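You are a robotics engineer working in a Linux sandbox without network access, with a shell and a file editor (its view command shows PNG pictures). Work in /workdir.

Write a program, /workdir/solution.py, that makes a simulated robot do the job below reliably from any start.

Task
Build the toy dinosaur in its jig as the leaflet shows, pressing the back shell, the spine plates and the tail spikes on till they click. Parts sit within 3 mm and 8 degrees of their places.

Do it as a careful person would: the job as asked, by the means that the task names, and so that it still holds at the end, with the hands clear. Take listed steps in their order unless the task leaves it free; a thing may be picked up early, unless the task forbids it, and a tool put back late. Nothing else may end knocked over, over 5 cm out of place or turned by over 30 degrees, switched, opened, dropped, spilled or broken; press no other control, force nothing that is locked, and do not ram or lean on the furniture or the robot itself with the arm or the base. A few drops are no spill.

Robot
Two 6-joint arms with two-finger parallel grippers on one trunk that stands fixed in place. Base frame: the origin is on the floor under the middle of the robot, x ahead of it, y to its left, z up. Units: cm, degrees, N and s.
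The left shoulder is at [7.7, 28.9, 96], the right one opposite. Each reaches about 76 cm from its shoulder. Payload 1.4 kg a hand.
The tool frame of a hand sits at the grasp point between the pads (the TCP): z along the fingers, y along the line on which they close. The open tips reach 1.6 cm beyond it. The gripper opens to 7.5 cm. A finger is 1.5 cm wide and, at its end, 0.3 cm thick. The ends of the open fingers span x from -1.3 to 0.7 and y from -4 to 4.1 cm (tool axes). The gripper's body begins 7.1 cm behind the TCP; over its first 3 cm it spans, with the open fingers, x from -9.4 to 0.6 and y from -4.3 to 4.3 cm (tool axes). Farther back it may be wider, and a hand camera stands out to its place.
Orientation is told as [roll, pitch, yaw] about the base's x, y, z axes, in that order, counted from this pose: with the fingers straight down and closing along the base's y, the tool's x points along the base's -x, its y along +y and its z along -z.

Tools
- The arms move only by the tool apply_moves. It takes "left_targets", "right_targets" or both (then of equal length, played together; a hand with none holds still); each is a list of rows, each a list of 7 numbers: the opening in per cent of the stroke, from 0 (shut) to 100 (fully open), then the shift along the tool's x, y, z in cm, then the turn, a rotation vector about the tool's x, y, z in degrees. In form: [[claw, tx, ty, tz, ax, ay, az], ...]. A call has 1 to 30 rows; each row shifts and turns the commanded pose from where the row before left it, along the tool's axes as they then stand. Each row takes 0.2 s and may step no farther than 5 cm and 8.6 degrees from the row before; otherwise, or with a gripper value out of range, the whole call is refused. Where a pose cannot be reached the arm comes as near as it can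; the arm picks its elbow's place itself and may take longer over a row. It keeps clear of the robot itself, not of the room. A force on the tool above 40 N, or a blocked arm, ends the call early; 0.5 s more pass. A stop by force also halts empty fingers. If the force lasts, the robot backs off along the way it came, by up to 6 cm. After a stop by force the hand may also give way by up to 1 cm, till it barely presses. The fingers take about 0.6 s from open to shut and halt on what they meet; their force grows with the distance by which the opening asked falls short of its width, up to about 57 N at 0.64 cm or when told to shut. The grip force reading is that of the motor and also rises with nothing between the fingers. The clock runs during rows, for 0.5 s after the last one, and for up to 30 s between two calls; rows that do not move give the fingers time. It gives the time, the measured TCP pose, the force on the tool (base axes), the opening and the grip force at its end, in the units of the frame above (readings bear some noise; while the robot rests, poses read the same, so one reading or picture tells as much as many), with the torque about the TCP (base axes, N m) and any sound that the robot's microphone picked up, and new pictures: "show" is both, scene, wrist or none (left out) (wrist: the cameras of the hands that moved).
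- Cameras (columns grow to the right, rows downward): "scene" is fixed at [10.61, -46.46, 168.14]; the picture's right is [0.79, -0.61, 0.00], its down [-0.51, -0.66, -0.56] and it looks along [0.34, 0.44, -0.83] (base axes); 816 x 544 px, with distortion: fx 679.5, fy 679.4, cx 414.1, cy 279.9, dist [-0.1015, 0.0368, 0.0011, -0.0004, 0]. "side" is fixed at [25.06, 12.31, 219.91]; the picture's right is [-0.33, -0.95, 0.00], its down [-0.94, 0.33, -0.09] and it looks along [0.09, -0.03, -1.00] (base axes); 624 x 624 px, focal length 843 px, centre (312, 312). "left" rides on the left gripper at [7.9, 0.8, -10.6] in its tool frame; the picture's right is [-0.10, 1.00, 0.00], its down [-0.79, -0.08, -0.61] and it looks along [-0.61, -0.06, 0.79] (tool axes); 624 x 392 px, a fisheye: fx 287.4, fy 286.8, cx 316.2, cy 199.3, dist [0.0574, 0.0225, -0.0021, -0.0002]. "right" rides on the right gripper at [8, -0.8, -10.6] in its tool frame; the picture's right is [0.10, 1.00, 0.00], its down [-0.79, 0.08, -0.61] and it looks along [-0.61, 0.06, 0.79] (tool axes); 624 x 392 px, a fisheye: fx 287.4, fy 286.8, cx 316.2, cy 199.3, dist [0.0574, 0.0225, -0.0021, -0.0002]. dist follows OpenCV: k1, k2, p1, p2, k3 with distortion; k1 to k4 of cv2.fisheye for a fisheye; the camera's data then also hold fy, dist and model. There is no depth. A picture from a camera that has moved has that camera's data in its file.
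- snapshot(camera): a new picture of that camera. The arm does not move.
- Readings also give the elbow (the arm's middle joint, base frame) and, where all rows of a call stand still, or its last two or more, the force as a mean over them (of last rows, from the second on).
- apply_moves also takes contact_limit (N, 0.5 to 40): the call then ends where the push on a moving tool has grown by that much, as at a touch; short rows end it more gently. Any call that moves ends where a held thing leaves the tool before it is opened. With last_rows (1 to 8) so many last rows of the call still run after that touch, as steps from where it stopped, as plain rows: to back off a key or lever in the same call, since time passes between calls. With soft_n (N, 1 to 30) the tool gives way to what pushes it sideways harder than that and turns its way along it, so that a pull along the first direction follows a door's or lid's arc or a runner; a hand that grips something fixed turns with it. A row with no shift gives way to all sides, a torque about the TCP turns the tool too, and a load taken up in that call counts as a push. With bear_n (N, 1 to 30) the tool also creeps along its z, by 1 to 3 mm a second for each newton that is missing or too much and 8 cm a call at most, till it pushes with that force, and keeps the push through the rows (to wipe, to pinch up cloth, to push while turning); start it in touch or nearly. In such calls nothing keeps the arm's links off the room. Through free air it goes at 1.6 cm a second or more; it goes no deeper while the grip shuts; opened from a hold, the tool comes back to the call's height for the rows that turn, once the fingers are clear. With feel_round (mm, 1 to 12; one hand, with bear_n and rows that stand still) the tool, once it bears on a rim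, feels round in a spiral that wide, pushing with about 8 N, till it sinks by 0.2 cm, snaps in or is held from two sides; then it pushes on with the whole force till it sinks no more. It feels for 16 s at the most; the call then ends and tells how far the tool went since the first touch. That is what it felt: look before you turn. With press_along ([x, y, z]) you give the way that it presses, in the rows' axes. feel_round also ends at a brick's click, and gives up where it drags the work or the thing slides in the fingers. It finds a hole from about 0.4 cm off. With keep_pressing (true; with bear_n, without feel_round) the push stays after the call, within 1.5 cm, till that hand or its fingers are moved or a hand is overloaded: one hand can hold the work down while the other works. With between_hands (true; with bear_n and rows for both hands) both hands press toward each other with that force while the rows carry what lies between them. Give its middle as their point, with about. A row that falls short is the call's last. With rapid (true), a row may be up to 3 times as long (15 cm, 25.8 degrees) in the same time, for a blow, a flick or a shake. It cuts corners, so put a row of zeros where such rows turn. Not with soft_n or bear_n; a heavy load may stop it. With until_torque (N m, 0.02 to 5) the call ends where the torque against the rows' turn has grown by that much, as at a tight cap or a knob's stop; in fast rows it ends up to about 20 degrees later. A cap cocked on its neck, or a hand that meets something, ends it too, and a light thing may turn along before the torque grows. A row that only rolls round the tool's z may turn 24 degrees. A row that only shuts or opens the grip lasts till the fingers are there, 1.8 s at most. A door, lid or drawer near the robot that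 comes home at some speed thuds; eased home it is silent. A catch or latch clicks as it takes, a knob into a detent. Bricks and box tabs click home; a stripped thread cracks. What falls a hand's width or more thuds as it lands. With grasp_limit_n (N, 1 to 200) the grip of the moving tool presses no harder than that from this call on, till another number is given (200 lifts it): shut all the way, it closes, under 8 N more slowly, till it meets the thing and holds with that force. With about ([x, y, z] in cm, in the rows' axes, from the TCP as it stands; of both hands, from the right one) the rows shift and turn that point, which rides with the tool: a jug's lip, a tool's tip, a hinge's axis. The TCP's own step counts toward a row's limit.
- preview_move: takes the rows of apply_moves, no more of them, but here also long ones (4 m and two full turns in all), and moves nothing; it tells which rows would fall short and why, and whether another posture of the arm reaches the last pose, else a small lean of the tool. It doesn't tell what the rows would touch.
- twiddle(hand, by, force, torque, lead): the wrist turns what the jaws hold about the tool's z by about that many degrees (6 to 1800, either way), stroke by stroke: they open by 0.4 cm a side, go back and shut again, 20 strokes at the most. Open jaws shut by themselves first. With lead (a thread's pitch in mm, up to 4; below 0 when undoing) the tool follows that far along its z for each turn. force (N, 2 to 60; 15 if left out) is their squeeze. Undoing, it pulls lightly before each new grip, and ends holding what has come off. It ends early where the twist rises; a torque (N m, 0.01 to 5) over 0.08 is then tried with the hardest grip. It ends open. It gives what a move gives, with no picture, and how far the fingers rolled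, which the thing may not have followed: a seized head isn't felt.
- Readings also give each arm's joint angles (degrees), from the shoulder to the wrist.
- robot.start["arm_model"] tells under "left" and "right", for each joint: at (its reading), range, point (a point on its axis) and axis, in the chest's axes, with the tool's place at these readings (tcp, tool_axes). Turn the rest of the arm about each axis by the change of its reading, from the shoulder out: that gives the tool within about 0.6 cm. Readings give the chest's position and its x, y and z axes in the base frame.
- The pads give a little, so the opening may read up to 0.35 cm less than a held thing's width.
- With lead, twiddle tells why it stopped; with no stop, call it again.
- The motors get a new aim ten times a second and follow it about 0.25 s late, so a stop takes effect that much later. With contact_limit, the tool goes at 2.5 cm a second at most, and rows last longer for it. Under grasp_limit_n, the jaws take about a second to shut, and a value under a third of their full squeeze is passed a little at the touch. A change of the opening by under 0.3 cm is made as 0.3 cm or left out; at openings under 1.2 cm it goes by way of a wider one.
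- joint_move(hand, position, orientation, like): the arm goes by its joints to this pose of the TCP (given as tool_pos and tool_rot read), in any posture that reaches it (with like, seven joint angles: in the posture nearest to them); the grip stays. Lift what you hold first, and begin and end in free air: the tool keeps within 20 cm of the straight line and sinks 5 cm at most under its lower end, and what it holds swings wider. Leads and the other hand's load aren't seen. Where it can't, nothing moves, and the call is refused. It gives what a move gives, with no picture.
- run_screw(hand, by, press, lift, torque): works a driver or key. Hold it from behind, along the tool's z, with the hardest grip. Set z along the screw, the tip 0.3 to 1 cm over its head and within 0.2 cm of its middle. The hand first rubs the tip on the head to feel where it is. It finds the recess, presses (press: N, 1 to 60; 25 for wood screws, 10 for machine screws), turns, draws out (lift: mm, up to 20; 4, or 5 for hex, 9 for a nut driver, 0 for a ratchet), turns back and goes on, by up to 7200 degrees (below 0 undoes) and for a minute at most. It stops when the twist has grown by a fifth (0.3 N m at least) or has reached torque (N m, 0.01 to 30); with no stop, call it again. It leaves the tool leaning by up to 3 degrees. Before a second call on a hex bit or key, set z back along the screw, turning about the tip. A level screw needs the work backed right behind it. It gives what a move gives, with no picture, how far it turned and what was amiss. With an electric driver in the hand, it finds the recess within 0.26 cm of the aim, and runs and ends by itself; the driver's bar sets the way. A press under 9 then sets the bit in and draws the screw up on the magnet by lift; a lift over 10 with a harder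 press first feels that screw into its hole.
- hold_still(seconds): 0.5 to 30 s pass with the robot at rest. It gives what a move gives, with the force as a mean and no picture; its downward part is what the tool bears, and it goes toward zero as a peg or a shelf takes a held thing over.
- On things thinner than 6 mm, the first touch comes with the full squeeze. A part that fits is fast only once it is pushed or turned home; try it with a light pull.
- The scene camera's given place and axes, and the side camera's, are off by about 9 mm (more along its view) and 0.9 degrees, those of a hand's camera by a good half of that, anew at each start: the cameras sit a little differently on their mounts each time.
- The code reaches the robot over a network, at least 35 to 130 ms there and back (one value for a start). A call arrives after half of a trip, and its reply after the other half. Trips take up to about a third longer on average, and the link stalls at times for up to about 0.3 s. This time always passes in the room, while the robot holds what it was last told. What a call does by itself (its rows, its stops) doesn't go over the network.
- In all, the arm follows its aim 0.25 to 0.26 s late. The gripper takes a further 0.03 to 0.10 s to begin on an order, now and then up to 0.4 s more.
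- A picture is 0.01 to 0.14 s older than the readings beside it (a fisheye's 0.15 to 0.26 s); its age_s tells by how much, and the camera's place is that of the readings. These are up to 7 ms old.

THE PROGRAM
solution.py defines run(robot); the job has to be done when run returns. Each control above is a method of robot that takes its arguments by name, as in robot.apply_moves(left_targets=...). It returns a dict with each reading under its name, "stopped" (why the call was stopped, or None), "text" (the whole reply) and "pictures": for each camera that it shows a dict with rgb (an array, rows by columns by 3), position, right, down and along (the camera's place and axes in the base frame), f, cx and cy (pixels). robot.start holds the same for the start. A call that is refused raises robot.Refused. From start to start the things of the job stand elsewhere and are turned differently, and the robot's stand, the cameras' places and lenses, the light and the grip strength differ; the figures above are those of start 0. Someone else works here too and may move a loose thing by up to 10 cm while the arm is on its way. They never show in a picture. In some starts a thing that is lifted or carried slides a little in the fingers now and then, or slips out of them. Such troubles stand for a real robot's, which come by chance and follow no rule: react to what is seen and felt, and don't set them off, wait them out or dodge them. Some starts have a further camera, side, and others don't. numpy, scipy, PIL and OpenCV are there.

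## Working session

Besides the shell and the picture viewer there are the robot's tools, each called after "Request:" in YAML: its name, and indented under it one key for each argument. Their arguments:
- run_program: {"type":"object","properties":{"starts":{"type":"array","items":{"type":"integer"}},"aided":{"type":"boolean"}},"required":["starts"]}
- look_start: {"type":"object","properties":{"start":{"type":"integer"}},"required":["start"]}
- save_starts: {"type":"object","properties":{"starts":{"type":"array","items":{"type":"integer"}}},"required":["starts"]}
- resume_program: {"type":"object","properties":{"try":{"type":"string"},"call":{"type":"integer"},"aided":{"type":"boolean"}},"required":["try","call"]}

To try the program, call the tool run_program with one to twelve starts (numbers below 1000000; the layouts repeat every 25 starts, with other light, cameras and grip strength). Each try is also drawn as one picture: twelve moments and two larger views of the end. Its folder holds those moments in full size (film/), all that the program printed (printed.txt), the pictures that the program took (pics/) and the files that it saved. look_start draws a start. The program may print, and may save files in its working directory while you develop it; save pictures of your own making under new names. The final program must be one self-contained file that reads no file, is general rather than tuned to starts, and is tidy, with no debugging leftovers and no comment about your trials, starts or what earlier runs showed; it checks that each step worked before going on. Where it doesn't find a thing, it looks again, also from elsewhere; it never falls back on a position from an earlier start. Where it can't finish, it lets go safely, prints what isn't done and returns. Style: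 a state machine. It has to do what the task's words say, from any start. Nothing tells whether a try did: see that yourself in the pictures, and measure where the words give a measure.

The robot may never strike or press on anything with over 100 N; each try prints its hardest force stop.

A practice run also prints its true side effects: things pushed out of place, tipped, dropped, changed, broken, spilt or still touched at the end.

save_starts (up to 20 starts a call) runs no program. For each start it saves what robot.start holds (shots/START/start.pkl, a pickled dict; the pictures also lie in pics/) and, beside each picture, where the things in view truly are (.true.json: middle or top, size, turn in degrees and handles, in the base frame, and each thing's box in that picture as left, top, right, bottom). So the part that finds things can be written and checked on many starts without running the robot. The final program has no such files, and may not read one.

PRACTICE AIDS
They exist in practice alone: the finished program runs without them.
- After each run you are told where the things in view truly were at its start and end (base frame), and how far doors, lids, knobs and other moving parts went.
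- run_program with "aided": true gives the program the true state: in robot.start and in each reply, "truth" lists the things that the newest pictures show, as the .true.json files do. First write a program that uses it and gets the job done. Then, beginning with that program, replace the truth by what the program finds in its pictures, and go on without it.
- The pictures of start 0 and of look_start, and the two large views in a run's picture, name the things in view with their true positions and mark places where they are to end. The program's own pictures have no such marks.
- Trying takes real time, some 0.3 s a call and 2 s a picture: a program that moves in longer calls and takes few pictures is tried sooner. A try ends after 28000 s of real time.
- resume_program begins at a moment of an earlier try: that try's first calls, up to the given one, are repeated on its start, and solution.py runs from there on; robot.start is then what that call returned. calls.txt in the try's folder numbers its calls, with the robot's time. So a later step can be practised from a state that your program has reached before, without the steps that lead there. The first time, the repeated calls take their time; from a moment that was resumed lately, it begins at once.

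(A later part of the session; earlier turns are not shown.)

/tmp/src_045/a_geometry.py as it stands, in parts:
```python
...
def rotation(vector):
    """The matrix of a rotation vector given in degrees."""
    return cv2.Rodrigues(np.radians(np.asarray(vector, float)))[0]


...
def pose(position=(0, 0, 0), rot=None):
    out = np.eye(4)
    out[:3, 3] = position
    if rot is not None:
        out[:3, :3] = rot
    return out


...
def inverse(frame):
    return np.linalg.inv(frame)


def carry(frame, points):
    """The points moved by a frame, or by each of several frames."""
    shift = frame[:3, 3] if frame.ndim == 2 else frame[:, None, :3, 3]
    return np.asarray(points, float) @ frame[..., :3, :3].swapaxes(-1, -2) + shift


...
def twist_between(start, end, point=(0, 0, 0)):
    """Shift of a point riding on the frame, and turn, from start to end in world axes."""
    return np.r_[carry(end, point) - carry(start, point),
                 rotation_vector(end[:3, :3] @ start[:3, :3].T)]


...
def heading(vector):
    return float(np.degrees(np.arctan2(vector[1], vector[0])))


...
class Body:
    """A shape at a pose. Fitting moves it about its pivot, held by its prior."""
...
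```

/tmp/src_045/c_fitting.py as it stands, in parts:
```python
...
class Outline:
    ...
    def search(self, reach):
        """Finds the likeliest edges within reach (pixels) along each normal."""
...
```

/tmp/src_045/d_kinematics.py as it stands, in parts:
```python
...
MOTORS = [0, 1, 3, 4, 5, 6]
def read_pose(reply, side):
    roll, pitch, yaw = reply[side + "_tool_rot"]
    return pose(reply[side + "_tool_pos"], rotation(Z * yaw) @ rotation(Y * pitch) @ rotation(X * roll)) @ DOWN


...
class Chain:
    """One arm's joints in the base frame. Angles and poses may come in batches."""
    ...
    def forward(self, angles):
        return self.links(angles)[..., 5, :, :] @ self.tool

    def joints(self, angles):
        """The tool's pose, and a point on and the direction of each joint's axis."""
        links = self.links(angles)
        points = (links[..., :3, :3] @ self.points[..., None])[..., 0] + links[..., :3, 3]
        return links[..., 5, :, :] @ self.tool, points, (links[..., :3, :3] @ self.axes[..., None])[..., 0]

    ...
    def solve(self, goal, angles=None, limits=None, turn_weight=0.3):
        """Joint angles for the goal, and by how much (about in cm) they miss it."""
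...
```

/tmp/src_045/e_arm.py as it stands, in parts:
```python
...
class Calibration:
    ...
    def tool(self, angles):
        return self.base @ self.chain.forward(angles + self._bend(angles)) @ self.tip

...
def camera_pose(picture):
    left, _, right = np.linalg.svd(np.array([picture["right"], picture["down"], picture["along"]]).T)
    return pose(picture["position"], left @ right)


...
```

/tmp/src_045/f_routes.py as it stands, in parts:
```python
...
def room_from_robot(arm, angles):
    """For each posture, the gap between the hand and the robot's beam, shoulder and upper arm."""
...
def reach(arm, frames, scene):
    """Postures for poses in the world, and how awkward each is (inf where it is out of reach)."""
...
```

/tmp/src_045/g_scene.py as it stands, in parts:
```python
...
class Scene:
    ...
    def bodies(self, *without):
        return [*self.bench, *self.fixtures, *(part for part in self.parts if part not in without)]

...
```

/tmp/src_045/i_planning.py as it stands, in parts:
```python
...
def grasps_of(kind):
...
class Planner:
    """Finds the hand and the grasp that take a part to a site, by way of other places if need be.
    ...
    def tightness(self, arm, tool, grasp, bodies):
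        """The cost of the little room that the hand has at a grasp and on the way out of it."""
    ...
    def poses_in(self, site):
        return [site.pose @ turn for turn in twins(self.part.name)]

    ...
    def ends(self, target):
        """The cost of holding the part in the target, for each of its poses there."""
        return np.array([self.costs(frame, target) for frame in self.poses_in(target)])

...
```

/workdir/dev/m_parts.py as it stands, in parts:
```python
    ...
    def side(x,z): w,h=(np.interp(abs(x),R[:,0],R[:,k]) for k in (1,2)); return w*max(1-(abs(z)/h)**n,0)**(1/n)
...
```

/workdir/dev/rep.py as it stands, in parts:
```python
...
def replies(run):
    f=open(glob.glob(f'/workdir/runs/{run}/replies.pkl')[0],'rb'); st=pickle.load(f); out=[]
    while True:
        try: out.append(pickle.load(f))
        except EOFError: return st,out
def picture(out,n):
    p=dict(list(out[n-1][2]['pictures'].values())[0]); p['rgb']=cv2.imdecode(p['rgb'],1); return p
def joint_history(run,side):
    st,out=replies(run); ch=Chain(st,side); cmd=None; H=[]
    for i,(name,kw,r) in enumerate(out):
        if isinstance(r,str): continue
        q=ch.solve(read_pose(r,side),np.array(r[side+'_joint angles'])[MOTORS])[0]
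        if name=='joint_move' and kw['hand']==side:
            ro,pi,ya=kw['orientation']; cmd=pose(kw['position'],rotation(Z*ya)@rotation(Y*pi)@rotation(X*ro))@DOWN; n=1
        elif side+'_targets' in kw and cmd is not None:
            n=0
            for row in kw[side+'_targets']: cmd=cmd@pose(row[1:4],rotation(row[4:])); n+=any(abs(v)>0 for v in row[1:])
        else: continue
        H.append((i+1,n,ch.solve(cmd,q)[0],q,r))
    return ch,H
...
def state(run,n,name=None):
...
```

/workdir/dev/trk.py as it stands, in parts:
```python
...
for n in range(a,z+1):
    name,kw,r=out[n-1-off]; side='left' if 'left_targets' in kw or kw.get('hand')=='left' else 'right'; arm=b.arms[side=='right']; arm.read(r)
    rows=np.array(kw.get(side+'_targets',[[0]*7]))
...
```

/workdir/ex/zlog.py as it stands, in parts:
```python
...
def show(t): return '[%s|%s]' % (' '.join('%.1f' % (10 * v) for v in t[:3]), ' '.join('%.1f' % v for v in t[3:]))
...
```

```bash
cd /workdir/dev; cat > t_nw.py <<'E'
from rep import *
for a in sys.argv[1:]:
    run,n=a.split(':'); n=int(n); st,out=replies(run); out=[o for o in out if not isinstance(o[2],str)]
    name,kw,r=out[n-1]; side='left' if 'left_targets' in kw else 'right'
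    t=[l for l in r['text'].split('\n') if 'reach' in l or 'short' in l]
    ch=Chain(st,side); q0=np.array(out[n-2][2][side+'_joint angles'])[MOTORS]; cmd=ch.forward(q0); q=q0; Q=[]
    for row in kw[side+'_targets']: cmd=cmd@pose(row[1:4],rotation(row[4:])); q=ch.solve(cmd,q)[0]; Q.append(q)
    Q=np.array(Q)
    print(a,side,len(Q),'rows',t[0][:330] if t else '', '\n  from',q0.round(0),'to',Q[-1].round(0),'got',np.array(r[side+'_joint angles'])[MOTORS].round(0),'\n  min',Q.min(0).round(0),'max',Q.max(0).round(0))
print(ch.low,ch.high)
E
python3 t_nw.py 045_start93:1398 045_start93:877 045_start85:625 045_start85:792 045_start86:631 045_start86:1132
```

```text
045_start93:1398 left 30 rows left hand out of reach, approached as far as the arm can: row 30 (row 30: the arm would meet the robot's body; short by 0.6 cm and 1.0 degrees) 
  from [-30. -13. 109.  61.  90.   0.] to [ 76.  50.  68.  64.  89. -88.] got [ 75.  49.  69.  63.  89. -87.] 
  min [-29. -13.  68.  61.  89. -88.] max [ 76.  50. 109.  64.  90.  -1.]
045_start93:877 left 29 rows left hand out of reach, approached as far as the arm can: row 29 (row 29: the arm would meet the robot's body; short by 0.8 cm and 1.0 degrees) 
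  from [-31. -14. 109.  62.  90.  -1.] to [103. -14.  82.  71. 125.  47.] got [100. -14.  82.  71. 125.  47.] 
  min [-30. -14.  72.  63.  90.  -1.] max [103. -10. 107.  84. 125.  47.]
045_start85:625 left 29 rows left hand out of reach, approached as far as the arm can: row 25 (row 25: the arm would meet the other arm; short by 2.6 cm and 1.0 degrees) 
  from [-10. -13. 109.  63.  90.   0.] to [ 84.   9.  92.  83. 105. 113.] got [ 65.   8.  87.  83. 102.  90.] 
  min [-10. -12.  72.  64.  90.  -0.] max [ 84.   9. 107.  83. 105. 113.]
045_start85:792 left 23 rows left hand out of reach, approached as far as the arm can: row 3 (row 3: the arm can't take that pose from this posture; short by 1.2 cm and 2.0 degrees) 
  from [-22. -42.  74.  83.  93. -11.] to [ 99. -14. 100.  60. 122.  47.] got [-21. -41.  74.  83.  90. -12.] 
  min [-22. -41.  74.  60.  92. -11.] max [ 99. -14. 100.  82. 122.  47.]
045_start86:631 right 27 rows right hand out of reach, approached as far as the arm can: row 26 (row 26: the arm would meet the robot's body; short by 0.5 cm and 1.0 degrees) 
  from [-48. -23.  76.  83.  88. -16.] to [102. -20. 127.  36. 119.  38.] got [ 99. -19. 125.  38. 119.  37.] 
  min [-46. -23.  76.  36.  88. -15.] max [102. -20. 127.  83. 119.  38.]
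045_start86:1132 left 30 rows left hand out of reach, approached as far as the arm can: row 29 (row 29: the arm would meet the robot's body; short by 0.7 cm and 1.0 degrees) 
  from [-30. -14. 109.  62.  90.   0.] to [103. -11.  81.  69. 125.  45.] got [ 99. -10.  80.  70. 124.  43.] 
  min [-29. -14.  72.  63.  90.   0.] max [103. -11. 107.  83. 125.  45.]
[-148.  -88.    2.  -88.    2. -118.] [173. 118. 175.  88. 178. 118.]
```

```bash
cd /workdir/dev; grep -n "^BEAM" -A2 ../src/b1_models.py; cat > t_rb.py <<'E'
from rep import *
rows=[]
for f in sorted(glob.glob('/workdir/runs/04[135]*/log.txt')):
    run=f.split('/')[3]; ns=[int(l.split()[0]) for l in open(f) if '! apply_moves None None' in l]
    if not ns: continue
    st,out=replies(run); out=[o for o in out if not isinstance(o[2],str)]; seen=set()
    for n in ns:
        name,kw,r=out[n-1]; side='left' if 'left_targets' in kw else 'right'; why=re.search(r'\(row \d+: (.*?);',r['text'])
        q=np.array(r[side+'_joint angles'])[MOTORS]; key=tuple((q/6).round())
        if key in seen or not why or 'body' not in why[1]: continue
        seen.add(key); ch=Chain(st,side); tool,pts,_=ch.joints(q); mount=inverse(read_pose(st,side))@camera_pose(st['pictures'][side])
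        class A: chain=ch
        A.mount=mount
        print(run[-2:],n,side[0],q.round(0),'gap %.1f'%room_from_robot(A,q[None])[0],'tcp',tool[:3,3].round(0),'cam',carry(tool,mount[:3,3]).round(0),'palm',carry(tool,(-9.4,0,-9)).round(0),'wr',pts[3].round(0))
E
python3 t_rb.py; cd ..;  n=$(grep -m1 'PLAN tail spike' runs/045_start92/log.txt | cut -d' ' -f1); W=150 bash lg.sh 045_start92 $n 3000 | grep -v "look#\|  lower\|held\|lifted\|belief\|at grasp\|  grasp\|width\|seat \|down" | sed 's/ f-\?[0-9][^ ]*//g' | head -60
```

```text
178:BEAM = Shape([(box(-16.3, 16.3, -44, 44, 76.8, 85.6), DARK)])  # the robot's own, in its base frame
179-PEG = (1.3, 1.6)
180-BACK_SLOTS = [(4.8, 3.12), (2.4, 3.52), (0, 3.62), (-2.4, 3.52), (-4.8, 3.12)]
60 1191 l [ 95.  10.  61.  74. 116.  37.] gap 14.9 tcp [  7.  -9. 114.] cam [ -0.   2. 117.] palm [  9.  -9. 127.] wr [  4.   2. 135.]
60 1681 l [ 72.  48.  91.  -5. 136.  42.] gap -0.8 tcp [ 32. -19.  82.] cam [ 20. -16.  80.] palm [ 30. -17.  94.] wr [ 19. -10.  99.]
60 1686 l [ 73.  51.  78.  16. 141.  55.] gap -1.1 tcp [ 33. -20.  84.] cam [ 19. -18.  82.] palm [ 30. -18.  96.] wr [ 19. -13. 102.]
60 1697 l [ 73.  55.  67.  31. 144.  65.] gap -1.2 tcp [ 33. -20.  85.] cam [ 19. -20.  83.] palm [ 30. -18.  97.] wr [ 20. -16. 104.]
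60 1767 l [ 73.  54.  71.  26. 145.  61.] gap -0.9 tcp [ 33. -19.  84.] cam [ 20. -19.  82.] palm [ 30. -18.  96.] wr [ 20. -15. 102.]
60 1777 l [ 73.  52.  70.  29. 145.  61.] gap -1.1 tcp [ 33. -19.  86.] cam [ 19. -19.  84.] palm [ 30. -18.  98.] wr [ 20. -15. 104.]
86 631 r [ 99. -19. 125.  38. 119.  37.] gap 9.7 tcp [ 7. -0. 99.] cam [ -0. -11. 101.] palm [  8.  -0. 112.] wr [  3. -12. 120.]
86 1132 l [ 99. -10.  80.  70. 124.  43.] gap 15.8 tcp [  8.  -1. 117.] cam [ -1.   9. 117.] palm [  9.   1. 130.] wr [  3.  12. 136.]
93 877 l [100. -14.  82.  71. 125.  47.] gap 16.0 tcp [  8.   0. 117.] cam [ -1.  10. 118.] palm [  9.   3. 130.] wr [  3.  14. 136.]
93 1398 l [ 75.  49.  69.  63.  89. -87.] gap 2.8 tcp [ 22. -13.  83.] cam [ 30. -11.  94.] palm [ 13. -16.  93.] wr [ 18. -15. 107.]
93 1457 l [ 75.  48.  69.  63.  89. -87.] gap 3.0 tcp [ 22. -13.  84.] cam [ 30. -11.  94.] palm [ 13. -16.  93.] wr [ 18. -15. 108.]
93 1487 l [ 75.  48.  69.  63.  89. -87.] gap 3.1 tcp [ 22. -13.  84.] cam [ 30. -11.  94.] palm [ 13. -16.  93.] wr [ 18. -15. 108.]
2037 PLAN tail spike right cost 12.7 from [ -8.8 -35.9   0.6] to tail spike [-0.  0.  0.]  [[0.0, 1.0, 0.0], [0.87, 0.0, -0.5], [-1.11, 0.0, 1.56]]
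2070   EXAMINE 2 0.77 [0.4 -0.3 -0.9|0.0 -0.3 -0.2] [0.77 0.77 0.76 0.76 0.76 0.75 0.76 0.38 0.58]
2092   enter -17,-11,5 1,-6,-15 > [3.6 0.0 -0.0|0.0 -0.8 -0.2] -43 b-0 b-0 [3.6 0.0 -0.0|0.0 -0.8 -0.2] 3.2
2097   ! apply_moves None snap 
2097   press 17 [-0.5 -4.7 -10.1|-1.8 0.5 0.1] [6.5, 2.3, 14.6] ['snap']
2109 PLAN tail spike right cost 11.7 from [-12.5 -24.8   0.6] to tail spike [0. 0. 0.]  [[0.0, -1.0, 0.0], [0.87, 0.0, -0.5], [-1.11, 0.0, 1.56]]
2135   EXAMINE 2 0.79 [-0.3 0.1 0.3|-0.1 -0.1 -0.1] [0.8  0.8  0.78 0.78 0.79 0.78 0.78 0.31 0.77]
2163   enter -2,-1,8 -9,-2,-11 > [1.0 -0.4 1.3|0.4 0.2 0.0] -40 b13 b13 [1.0 -0.4 1.3|0.4 0.2 0.0] 3.3
2168   ! apply_moves None snap 
2168   press 17 [-1.8 -1.7 -9.5|-1.2 0.7 -0.3] [4.6, -1.8, 14.7] ['snap']
2182 PLAN tail spike right cost 11.4 from [  7.5 -51.   -0.2] to tail spike [0. 0. 0.]  [[0.0, -1.0, 0.0], [0.87, 0.0, -0.5], [-1.11, 0.0, 1.56]]
2206   EXAMINE 2 0.68 [1.6 -0.2 -3.3|0.2 -2.0 0.4] [0.67 0.68 0.66 0.67 0.65 0.54 0.2  0.23 0.17]
2206 MISHAP the spike has slid in the fingers 
2212 REPLAN cost 50.5 to None [-9.8  0.7  0.6]
2235 PLAN tail spike left cost 50.0 from [-10.   -0.4   0.6] to None [-10.7   0.9   0.6]  [[0.0, 1.0, 0.0], [1.0, 0.0, 0.0], [-1.28, 0.0, 0.82]]
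2274 PLAN tail spike left cost 50.0 from [-10.6   0.1   0.6] to None [-9.8 -3.3  0.6]  [[0.0, 1.0, 0.0], [1.0, 0.0, 0.0], [-1.28, 0.0, 0.82]]
2310 PLAN tail spike left cost 50.0 from [-10.7  -4.    0.6] to None [-10.7   0.9   0.6]  [[0.0, 1.0, 0.0], [1.0, 0.0, 0.0], [-1.28, 0.0, 0.82]]
2347 PLAN tail spike left cost 50.0 from [-10.6   0.1   0.6] to None [-9.8 -3.3  0.6]  [[0.0, 1.0, 0.0], [1.0, 0.0, 0.0], [-1.28, 0.0, 0.82]]
2388 PLAN tail spike left cost 50.0 from [-10.6  -3.9   0.6] to None [-10.7   0.9   0.6]  [[0.0, 1.0, 0.0], [1.0, 0.0, 0.0], [-1.28, 0.0, 0.82]]
2426 PLAN tail spike left cost 50.0 from [-10.7   0.2   0.6] to None [-9.8 -3.3  0.6]  [[0.0, 1.0, 0.0], [1.0, 0.0, 0.0], [-1.28, 0.0, 0.82]]
2464 PLAN tail spike left cost 50.0 from [-10.5  -4.1   0.6] to None [-10.7   0.9   0.6]  [[0.0, 1.0, 0.0], [1.0, 0.0, 0.0], [-1.28, 0.0, 0.82]]
2502 PLAN tail spike left cost 50.0 from [-10.5   0.1   0.6] to None [-9.8 -3.3  0.6]  [[0.0, 1.0, 0.0], [1.0, 0.0, 0.0], [-1.28, 0.0, 0.82]]
2540 PLAN tail spike left cost 50.0 from [-10.6  -4.    0.6] to None [-10.7   1.    0.6]  [[0.0, 1.0, 0.0], [1.0, 0.0, 0.0], [-1.28, 0.0, 0.82]]
2575 PLAN tail spike left cost 50.0 from [-10.7   0.1   0.6] to None [-9.8 -3.3  0.6]  [[0.0, 1.0, 0.0], [1.0, 0.0, 0.0], [-1.28, 0.0, 0.82]]
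2615 PLAN tail spike left cost 50.0 from [-10.4  -4.2   0.6] to None [-10.7   0.9   0.6]  [[0.0, 1.0, 0.0], [1.0, 0.0, 0.0], [-1.28, 0.0, 0.82]]
2651 PLAN tail spike left cost 50.0 from [-10.7   0.2   0.6] to None [-9.8 -3.3  0.6]  [[0.0, 1.0, 0.0], [1.0, 0.0, 0.0], [-1.28, 0.0, 0.82]]
```

```bash
cd /workdir/dev; grep -n "CLUB_HOLES =" -A2 ../src/b1_models.py; cat > t_en.py <<'E'
from rep import *
for a in sys.argv[1:]:
    run,n=a.split(':'); b=state(run,int(n),'choose'); sc=b.scene
    tail=[p for p in sc.parts if p.name=='tail'][0]; print(a,'tail',show(twist_between(tail.site.ideal,tail.pose)),'flops',len(sc.flops))
    sp=[p for p in sc.parts if p.name=='spike' and not p.fixed][0]; pl=Planner(sc,b.arms,sp,grasps_of('spike'))
    for s in sc.steps[6]:
        if s.done: print(' done',s.pose[:3,3].round(1)); continue
        e=pl.ends(s); print(' ',s.pose[:3,3].round(1),s.pose[:3,2].round(2),'feasible',np.isfinite(e).sum((0,2)),'min',e.min((0,2)).round(1))
        if np.isfinite(e).sum()<3:
          for frame in pl.poses_in(s):
            tools=frame@np.array([g.frame for g in pl.grasps]); lean=np.degrees(np.arccos(-tools[:,2,2].clip(-1,1))); skew=np.degrees(np.arcsin(np.abs(tools[:,2,1])-1e-9))
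            for arm in b.arms:
                q,miss=arm.calibration.solve(tools); aw=reach(arm,tools,sc)[1]; bodies=sc.bodies(sp)+[Body(sp.shape,frame)]
                for k in np.nonzero((lean<70)&(skew<30)&(miss<0.3))[0]:
                    t=pl.tightness(arm,tools[k],pl.grasps[k],bodies)
                    if np.isfinite(t): print('    ',arm.side[0],'yaw %.0f lean %.0f skew %.0f'%(heading(frame[:3,0]),lean[k],skew[k]),q[k].round(0),'aw %.1f tight %.1f'%(aw[k],t))
E
python3 t_en.py 045_start92:2182 045_start92:2235 | head -50; grep -n "def twins" -A8 ../src/*.py
```

```text
183:CLUB_HOLES = [(x, y, 1.41) for y in (0.9, -0.9) for x in (8.11, 10.51)]
184-SHAPES = {"belly": make_belly(), "back": make_back(), "leg": make_leg(), "head": make_head(),
185-          "tail": make_tail(), "spike": make_spike(), "small plate": make_plate(0.94, 1.89, YELLOW),
045_start92:2182 tail [0.9 -1.5 0.4|0.4 0.1 0.7] flops 0
 done [  1.1 -15.1   5.6]
 done [  1.1 -17.5   5.6]
  [ -0.7 -15.1   5.6] [ 0.   -0.01  1.  ] feasible [ 44 106] min [5.8 1. ]
  [ -0.7 -17.5   5.6] [ 0.   -0.01  1.  ] feasible [ 40 104] min [7.8 0.6]
045_start92:2235 tail [2.4 -2.2 -0.0|-0.0 -3.0 0.2] flops 0
 done [  1.1 -15.2   5.7]
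 done [  1.1 -17.6   5.7]
  [ -0.7 -15.2   5.6] [-0.05  0.    1.  ] feasible [42 90] min [5.1 0.7]
  [ -0.7 -17.6   5.6] [-0.05  0.    1.  ] feasible [32 90] min [7.3 0.6]
../src/b1_models.py:199:def twins(kind):
../src/b1_models.py-200-    """The turns of a part about its own z that leave it looking the same."""
../src/b1_models.py-201-    step = 15 if kind == "spike" else 360 if kind in ("leg", "head", "tail") else 180
../src/b1_models.py-202-    return [turned(Z * angle) for angle in range(0, 360, step)]
../src/b1_models.py-203-
../src/b1_models.py-204-
../src/b1_models.py-205-def mismatch(kind, frame, other):
../src/b1_models.py-206-    """By how many cm and degrees two poses of a part differ."""
../src/b1_models.py-207-    turn = min(length(twist_between(frame @ twin, other)[3:]) for twin in twins(kind))
```

```bash
cd /workdir; grep "PLAN\|MISHAP" runs/045_start96/log.txt | cut -d' ' -f1,3- | cut -c1-105 | awk '$1>850'
```

```text
854 PLAN small plate on the back right cost 10.8 from [  5.  -30.8   1.8] to medium plate on the back [-0
910 PLAN small plate on the back left cost 1.1 from [ 0.2 -2.3 10. ] to small plate on the back [0. 0. 0.
976 PLAN medium plate on the back right cost 10.7 from [  5.  -25.8   2.1] to small plate on the back [ 0
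1040 PLAN medium plate on the back left cost 1.5 from [-0.2 -5.   9.9] to medium plate on the back [0. 0.
1175 PLAN large plate on the back right cost 11.0 from [ 10.5 -30.8   2.3] to small plate on the back [-0
1224 PLAN large plate on the back left cost 2.1 from [-0.2 -4.9 10.1] to large plate on the back [0. 0. 0
1298 PLAN medium plate on the back right cost 12.1 from [  5.  -40.8   2.1] to small plate on the back [0
1360 PLAN medium plate on the back left cost 2.5 from [-0.1 -4.7  9.9] to medium plate on the back [-0.  
1428 PLAN small plate on the back right cost 9.7 from [  5.  -35.8   1.8] to small plate on the back [0. 
1490 PLAN small plate on the head right cost 14.5 from [ 10.5 -40.8   1.8] to medium plate on the tail [0
1543 PLAN small plate on the head left cost 3.1 from [-0.1 -8.6  7.4] to small plate on the head [0. 0. 0
1805 MISHAP the small plate does not go in 
1811 REPLAN cost 11.8 to medium plate on the tail [ 0. -0.  0.]
1997 PLAN small plate on the head left cost 5.5 from [-0.  -8.8  7.4] to small plate on the head [0. 0. 0
2142 PLAN medium plate on the tail right cost 12.1 from [ 10.5 -35.8   2.1] to rack [0. 0. 0.]  [[1.0, 0.
2199 PLAN medium plate on the tail right cost 3.6 from [  5.  -25.8   2.1] to medium plate on the tail [-
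2294 PLAN small plate on the tail right cost 11.3 from [ 10.5 -25.8   1.8] to rack [0. 0. 0.]  [[1.0, 0.0
2350 PLAN small plate on the tail right cost 3.2 from [  5.  -30.7   1.8] to small plate on the tail [0. 
2410 PLAN tail spike right cost 15.9 from [-16.8 -25.7   0.6] to None [-13.  -27.    0.6]  [[0.0, -1.0, 0
2454 PLAN tail spike right cost 11.2 from [-12.9 -28.    0.6] to tail spike [-0.  0.  0.]  [[0.0, 1.0, 0.
2523 PLAN tail spike right cost 12.1 from [ -7.  -39.7   0.6] to tail spike [0. 0. 0.]  [[0.0, -1.0, 0.0]
2593 PLAN tail spike right cost 14.2 from [ -5.5 -32.6   0.6] to None [-13.4 -23.1   0.6]  [[0.0, 1.0, 0.
2637 PLAN tail spike right cost 10.2 from [-13.  -23.9   0.6] to tail spike [-0.  0.  0.]  [[0.0, 1.0, 0.
2763 PLAN tail spike left cost 18.4 from [-16.  -15.4   0.7] to None [-12.2 -12.5   0.6] rough [[0.01, 0.
```

```bash
cd /workdir && wc -l src/*.py && cat build.sh && cat ex/exp7.py && cat ex/zlog.py | head -80
```

```text
   208 src/a_geometry.py
    56 src/b0_paints.py
   256 src/b1_models.py
    69 src/b2_leaflet.py
   284 src/c_fitting.py
    97 src/d_kinematics.py
   274 src/e_arm.py
   149 src/f_routes.py
   239 src/g_scene.py
   146 src/h_finding.py
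   338 src/i_planning.py
   481 src/j_skills.py
   261 src/k_builder.py
  2858 total
cd /workdir; cat src/*.py > solution.py; [ -n "$1" ] && cat "$@" >> solution.py; python3 -c "import ast;ast.parse(open('/workdir/solution.py').read())"; wc -l solution.py


LIMIT = 2800


# ---- development harness (not part of the final program)
import pickle, time, traceback, os, glob, io
np.set_printoptions(precision=2, suppress=True, linewidth=200)
_run = run
class Recorder:
    def __init__(self, robot):
        self.robot, self.start, self.Refused = robot, robot.start, robot.Refused
        self.file = open('replies.pkl', 'wb'); self.n = 0; self.pics = 0; self.log = open('log.txt', 'w'); self.time = 0
        pickle.dump(robot.start, self.file)
    def __getattr__(self, name):
        def call(**kw):
            if self.n > globals().get('LIMIT', 4500): raise RuntimeError('call limit')
            try: reply = getattr(self.robot, name)(**kw)
            except self.Refused as e:
                pickle.dump((name, kw, str(e)), self.file); note('REFUSED', name, str(e)[:200]); raise
            self.n += 1; self.pics += len(reply.get('pictures', {})); self.time = reply.get('time')
            slim = dict(reply); slim['pictures'] = {k: {a: (cv2.imencode('.png', b, [cv2.IMWRITE_PNG_COMPRESSION, 1])[1] if a == 'rgb' else b) for a, b in p.items()} for k, p in reply.get('pictures', {}).items()}
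            pickle.dump((name, kw, slim), self.file); self.file.flush()
            if reply.get('stopped') or reply.get('heard') or 'out of reach' in reply['text']:
                note('  !', name, reply.get('stopped'), reply.get('heard'), reply['text'][:reply['text'].find('time:')][:260].replace('\n', ' '))
            return reply
        return call
def note(*words):
    print('%d %.0fs' % (REC.n, REC.time or 0), *words, file=REC.log, flush=True)
def pictures(): return REC.n
def show(t): return '[%s|%s]' % (' '.join('%.1f' % (10 * v) for v in t[:3]), ' '.join('%.1f' % v for v in t[3:]))
class Saver(pickle.Pickler):
    def persistent_id(self, o):
        if o is REC: return ('robot',)
        if isinstance(o, type) and globals().get(o.__name__) is o: return ('class', o.__name__)
        if isinstance(o, Shape):
            for k, v in SHAPES.items():
                if v is o: return ('shape', k)
        if isinstance(o, dict) and 'pictures' in o and 'text' in o: return ('reply', {k: v for k, v in o.items() if k != 'pictures'})
class Loader(pickle.Unpickler):
    def persistent_load(self, p):
        return REC if p[0] == 'robot' else globals()[p[1]] if p[0] == 'class' else SHAPES[p[1]] if p[0] == 'shape' else p[1]
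def checkpoint(builder, state):
    note('STATE', state.__name__, 'cpu %.0f' % time.process_time())
    if state.__name__ in ('prepare', 'survey'): return
    with open('states.pkl', 'ab') as f:
        b = io.BytesIO(); Saver(b).dump(builder); pickle.dump((REC.n, REC.time, state.__name__, b.getvalue()), f)
def saved(path):
    with open(path, 'rb') as f:
        while True:
            try: yield pickle.load(f)
            except EOFError: return
def run(robot):
    global REC
    REC = Recorder(robot); t0 = time.time()
    try:
        if robot.start['time'] > 0:
            REC.time = robot.start['time']
            for path in sorted(glob.glob('/workdir/runs/*/states.pkl'), key=os.path.getmtime)[::-1]:
                hit = [s for s in saved(path) if abs(s[1] - REC.time) < .06]
                if hit:
                    builder = Loader(io.BytesIO(hit[0][3])).load()
                    if any(np.abs(np.array(robot.start[a.side + '_joint angles'])[MOTORS] - a.angles).max() > 1 for a in builder.arms): continue
                    for a in builder.arms: a.__dict__.setdefault('sounds', []); a.chain.__dict__.setdefault('usable', (np.maximum(a.chain.low + 0.5, [-180, -180, 21, -90, 10, -180]), a.chain.high - 0.5))
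                    for p in builder.scene.parts:
                        if 'pose' in p.__dict__: p.own_pose = p.__dict__.pop('pose')
                    for h in builder.hands.values(): h.lead = np.zeros(3); h.trace = []
                    for s in builder.scene.sites: s.__dict__.setdefault('snaps', s.__dict__.get('clicks'))
                    builder.scene.__dict__.setdefault('flops', []); builder.__dict__.setdefault('may_press', True); builder.__dict__.setdefault('unchecked', False); builder.setbacks = 0; builder.move = builder.move if hit[0][2] in ('fetch', 'deliver') else None
                    if 'hack' in globals(): hack(builder, hit[0][0])
                    REC.n = hit[0][0]; builder.run(getattr(builder, hit[0][2])); break
            else: print('no checkpoint at', REC.time)
        else: _run(REC)
    except Exception: note(traceback.format_exc()); print(traceback.format_exc()[-200:])
    print('calls %d pics %d sim %.0f cpu %.0f wall %.0f' % (REC.n, REC.pics, REC.time or 0, time.process_time(), time.time() - t0))
def belief(scene, arm):
    with open('beliefs.pkl', 'ab') as f:
        pickle.dump((REC.n, arm.side, arm.pose, [(p.name, p.pose, p is arm.held, p.site and p.site.name, bool(p.fixed)) for p in scene.parts]), f)
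```

```bash
cd /workdir && cat src/k_builder.py
```

```text
# ---------------------------------------------------------------- the state machine

SURVEY_SPOTS = [(-8, 12), (14, 12), (14, 36), (-8, 36), (-8, -12), (14, -12), (14, -36), (-8, -36)]
FAR_SPOTS = [(24, 24), (24, -24), (0, 46), (0, -52), (22, 44), (22, -48)]
MOST_SETBACKS = 12


class Builder:
    """Each state is a method that does its share and returns the next state."""

    def __init__(self, robot):
        self.robot, self.scene = robot, Scene()
        jig = rough_jig_position([robot.start["pictures"][side] for side in ("left", "right")], self.scene.bench)
        self.arms = [Arm(robot, side, pose(-jig)) for side in ("left", "right")]
        self.arms[0].partner, self.arms[1].partner = self.arms[::-1]
        self.hands = {arm: Hand(arm, self.scene) for arm in self.arms}
        self.views, self.move, self.target, self.aim = [], None, None, None
        self.mishap, self.may_press, self.unchecked = None, True, False
        self.setbacks = self.straightenings = self.failed_picks = 0

    def run(self, state):
        while state is not None:
            checkpoint(self, state)  # dev
            try:
                self.aim = None
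                state = state()
            except (Mishap, self.robot.Refused, ValueError) as mishap:
                note('MISHAP', mishap, traceback.format_exc() if isinstance(mishap, ValueError) else '')  # dev
                self.mishap, self.setbacks = mishap, self.setbacks + 1
                if self.aim is not None and not isinstance(mishap, Upset):
                    self.scene.flops.append(self.aim)
                state = self.recover if self.setbacks < MOST_SETBACKS + 5 else self.finish

    def park(self, arm):
        posture = parking(arm, self.scene)
        if np.abs(arm.angles - posture).max() > 5:
            self.hands[arm].travel(posture)

    def look_at(self, point, distance):
        """A picture of a point, by the hand that gets the better one; or None."""
        options = [(cost + length(point - carry(arm.calibration.base, arm.chain.points[0])) / 10, k, angles)
                   for k, arm in enumerate(self.arms) for cost, angles in viewpoints(arm, point, distance, self.scene)[:1]]
        if not options:
            return None
        _, k, angles = min(options)
        arm = self.arms[k]
        self.park(arm.partner)
        arm.grip(STROKE)
        self.hands[arm].travel(angles)
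        return self.scene.look(arm)

    def planner_for_load(self, arm):
        """A planner for the part in a hand, and the costs that make it begin with the grasp that the hand has."""
        planner = Planner(self.scene, self.arms, arm.held, [self.hands[arm].hold, *grasps_of(arm.held.name)])
        start = np.full((2, len(planner.grasps)), np.inf)
        start[self.arms.index(arm), 0] = 0
        return planner, start

    def prepare(self):
        for arm in self.arms:
            arm.balance = neutral_balance(self.robot.start["pictures"][arm.side]["rgb"])
            arm.resync()
            arm.calibrate_mount()
            arm.grip(STROKE)
            self.scene.balance_colours(arm, self.scene.look(arm))
            self.views.append(self.scene.look(arm))
        return self.survey

    def survey(self):
        for spot in SURVEY_SPOTS:
            self.views.append(self.look_at(np.r_[spot, 0], 29))
        self.views = [view for view in self.views if view is not None]
        frame = leaflet_pose(self.views)
        if frame is not None:
            self.scene.leaflet.pose, self.scene.leaflet.shape = frame, make_leaflet((0.6, 0.6, 0))
        Search(self.scene, self.views).run()
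        self.views = []
        note('missing', self.scene.missing())  # dev
        return self.search

    def search(self):
        """Looks for what is missing: round where it was last seen, then everywhere."""
        spots, views = [spot + 8 * offset for spot in self.scene.last_seen for offset in ROUND_ABOUT], []
        for spot in spots + [np.r_[spot, 0] for spot in SURVEY_SPOTS + FAR_SPOTS]:
            if not self.scene.missing():
                break
            view = self.look_at(spot, 24)
            if view is not None:
                self.scene.review(view)
                views.append(view)
                found = Search(self.scene, views[-4:]).run() if len(views) > 1 else []
                note('found', [(p.name, p.centre.round(1), round(p.score, 2)) for p in found], 'missing', self.scene.missing())  # dev
        self.scene.last_seen = []
        return self.choose

    def choose(self):
        """Picks the next site to fill, and plans how."""
        sites = next((todo for step in self.scene.steps if (todo := [site for site in step if not site.done])), None)
        if self.unchecked and (sites is None or sites[0].kind == "back"):
            return self.inspect
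        if self.straightenings < 6 and any(part.roll for part in self.scene.parts):
            return self.straighten
        if sites is None:
            return self.finish
        if self.target not in sites:
            self.target, self.setbacks = sites[0], 0
        if self.setbacks > MOST_SETBACKS:
            return self.finish
        if self.scene.last_seen:
            return self.search
        seated = self.target.part
        if seated is not None and seated.name == self.target.kind and self.may_press:
            return self.press_home
        parts = [part for part in self.scene.parts if part.name == self.target.kind and not part.fixed]
        if not parts:
            self.scene.last_seen.append(self.target.pose[:3, 3])
            raise Mishap(f"no {self.target.kind} is to be seen")
        self.move = next_move(self.scene, self.arms, parts if seated is None else [seated], self.target)
        note('PLAN', self.target.name, self.move.arm.side, 'cost %.1f' % self.move.cost, 'from', self.move.part.centre.round(1), 'to', self.move.site and self.move.site.name, self.move.pose[:3, 3].round(1), 'rough' * self.move.grasp.rough, self.move.grasp.frame[:3].T.round(2).tolist()[1:])  # dev
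        self.setbacks += self.move.site is not self.target
        if self.move.part.site is None and (np.isinf(self.move.cost) or self.failed_picks > 2):
            return self.shove
        if np.isinf(self.move.cost):
            self.scene.forget(self.move.part)
            raise Mishap(f"no {self.target.kind} is within reach")
        return self.fetch

    def shove(self):
        """Pushes a part that can't be picked up to another spot."""
        part, self.failed_picks = self.move.part, 0
        move = best_shove(self.scene, self.arms, part)
        note('SHOVE', part.name, move.arm.side, 'cost %.1f' % move.cost, (move.pose - part.pose)[:3, 3].round(1), (part.pose @ move.grasp.frame)[:3, 1:].T.round(2).tolist())  # dev
        if np.isfinite(move.cost):
            self.park(move.arm.partner)
            self.aim = move.arm, part.pose @ move.grasp.frame
            self.hands[move.arm].shove(part, move.grasp, (move.pose - part.pose)[:3, 3])
        else:
            self.scene.forget(part)
        return self.choose

    def fetch(self):
        move = self.move
        self.park(move.arm.partner)
        self.aim = move.arm, move.part.pose @ move.grasp.frame
        self.failed_picks += 1
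        self.hands[move.arm].take(move.part, move.grasp)
        self.failed_picks = 0
        return self.deliver

    def deliver(self):
        move, self.may_press = self.move, True
        self.unchecked |= move.part.name != "back"
        self.park(move.arm.partner)
        self.aim = move.arm, (np.eye(4) if move.site is None else move.site.pose) @ move.pose @ move.grasp.frame
        if move.site is None:
            self.hands[move.arm].set_down(move.pose)
        else:
            self.hands[move.arm].insert(move.site, move.pose)
        return self.choose

    def press_home(self):
        """Presses home the part that sits loose in the target."""
        part, self.may_press = self.target.part, False
        poke = part.name == "back"
        grasps = make_pokes() if poke else [grasp.turned(turn) for grasp in grasps_of(part.name)
                                            for turn in twins(part.name) if grasp.frame[2, 2] < -0.5]
        planner = Planner(self.scene, self.arms, part, grasps)
        move = planner.move(planner.costs(part.pose, None if poke else self.target), None, part.pose)
        note('PRESS', move.arm.side, 'cost %.1f' % move.cost, move.grasp.frame[:3].T.round(2).tolist()[1:])  # dev
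        if np.isfinite(move.cost):
            self.park(move.arm.partner)
            self.aim = move.arm, part.pose @ move.grasp.frame
            (Hand.press_on if poke else Hand.press_in)(self.hands[move.arm], part, move.grasp)
        if not self.target.done:
            raise Mishap(f"the {part.name} does not snap")
        return self.choose

    def straighten(self):
        """Sets upright a head or a tail that has rolled."""
        part = max(self.scene.parts, key=lambda part: abs(part.roll))
        self.straightenings += 1
        turns = [rolled(np.eye(4), -angle) for angle in np.arange(0, part.roll, np.copysign(30, part.roll))]
        planner = Planner(self.scene, self.arms, part, [grasp.turned(turn) for turn in turns for grasp in grasps_of(part.name)])
        start = planner.costs(part.pose, most_skew=60)
        for share in (1, 0.66, 0.5, 0.33):
            end = planner.costs(rolled(part.pose, -share * part.roll), None, np.isfinite(start), 60)
            move = planner.move(start + end, None, part.pose)
            if np.isfinite(move.cost):
                break
        note('STRAIGHTEN', part.name, '%.0f' % part.roll, share, move.arm.side, 'cost %.1f' % move.cost, move.grasp.frame[:3].T.round(2).tolist()[1:])  # dev
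        if np.isfinite(move.cost):
            self.park(move.arm.partner)
            self.aim = move.arm, part.pose @ move.grasp.frame
            self.hands[move.arm].straighten(part, move.grasp, share)
        return self.choose

    def inspect(self):
        """Looks the work over from both sides, and forgets the limbs that are not in their places."""
        self.unchecked = False
        limbs = {site.part: [] for site in itertools.chain(*self.scene.steps[1:3]) if site.part is not None}
        for arm, y in zip(self.arms, (6, -8)):
            self.park(arm.partner)
            for _, posture in viewpoints(arm, np.array([0, y, 5]), 20, self.scene)[:1]:
                self.hands[arm].travel(posture)
                view = self.hands[arm].look(*limbs)
                for part, qualities in limbs.items():
                    if view.faces(part) and share_in_sight(part, view.eye, self.scene.bodies(part) + view.blockers) > 0.3:
                        qualities.append(part.quality)
        note('INSPECT', *('%s %s %s' % (p.name, np.round(q, 2), show(twist_between(p.site.pose, p.pose, p.pivot))) for p, q in limbs.items()))  # dev
        for part, qualities in limbs.items():
            if max(qualities, default=1) < 0.35 and not self.scene.steps[3][0].done:
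                self.scene.forget(part)
        return self.choose

    def recover(self):
        """Gets the hands clear after a mishap."""
        for arm, hand in self.hands.items():
            if arm.held is None and arm.opening == 0:
                arm.grip(max(arm.width + 1, 1.5))
            if arm.pose[2, 3] < 15:
                with contextlib.suppress(Mishap):
                    hand.relax()
                    hand.rise(3)
            with contextlib.suppress(self.robot.Refused):
                arm.resync()
        return self.replan if any(arm.held for arm in self.arms) else self.choose

    def replan(self):
        """Finds where the held part can go with the grasp that the hand has now."""
        arm = next(arm for arm in self.arms if arm.held is not None)
        planner, start = self.planner_for_load(arm)
        ends, direct = planner.ends(self.target), not (self.hands[arm].hold.rough or isinstance(self.mishap, Stuck))
        self.move = planner.plan(self.target, start, ends, direct and self.setbacks <= MOST_SETBACKS)
        if not np.isfinite(self.move.cost):
            self.move = planner.detour(self.target, start, ends)
        note('REPLAN', 'cost %.1f' % self.move.cost, 'to', self.move.site and self.move.site.name, self.move.pose[:3, 3].round(1))  # dev
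        return self.deliver if np.isfinite(self.move.cost) else self.finish

    def finish(self):
        """Lays down on the mat what is still held, and takes the hands away."""
        for arm, hand in self.hands.items():
            with contextlib.suppress(Mishap, self.robot.Refused):
                if arm.held is not None:
                    planner, start = self.planner_for_load(arm)
                    move = planner.tumble(start)
                    if np.isfinite(move.cost):
                        hand.set_down(move.pose)
            with contextlib.suppress(Mishap, self.robot.Refused):
                self.park(arm)
        return self.report

    def report(self):
        todo = [site.name for step in self.scene.steps for site in step if not site.done]
        print("Not done: " + ", ".join(todo) if todo else "The dinosaur is built.")


def run(robot):
    builder = Builder(robot)
    builder.run(builder.prepare)
```

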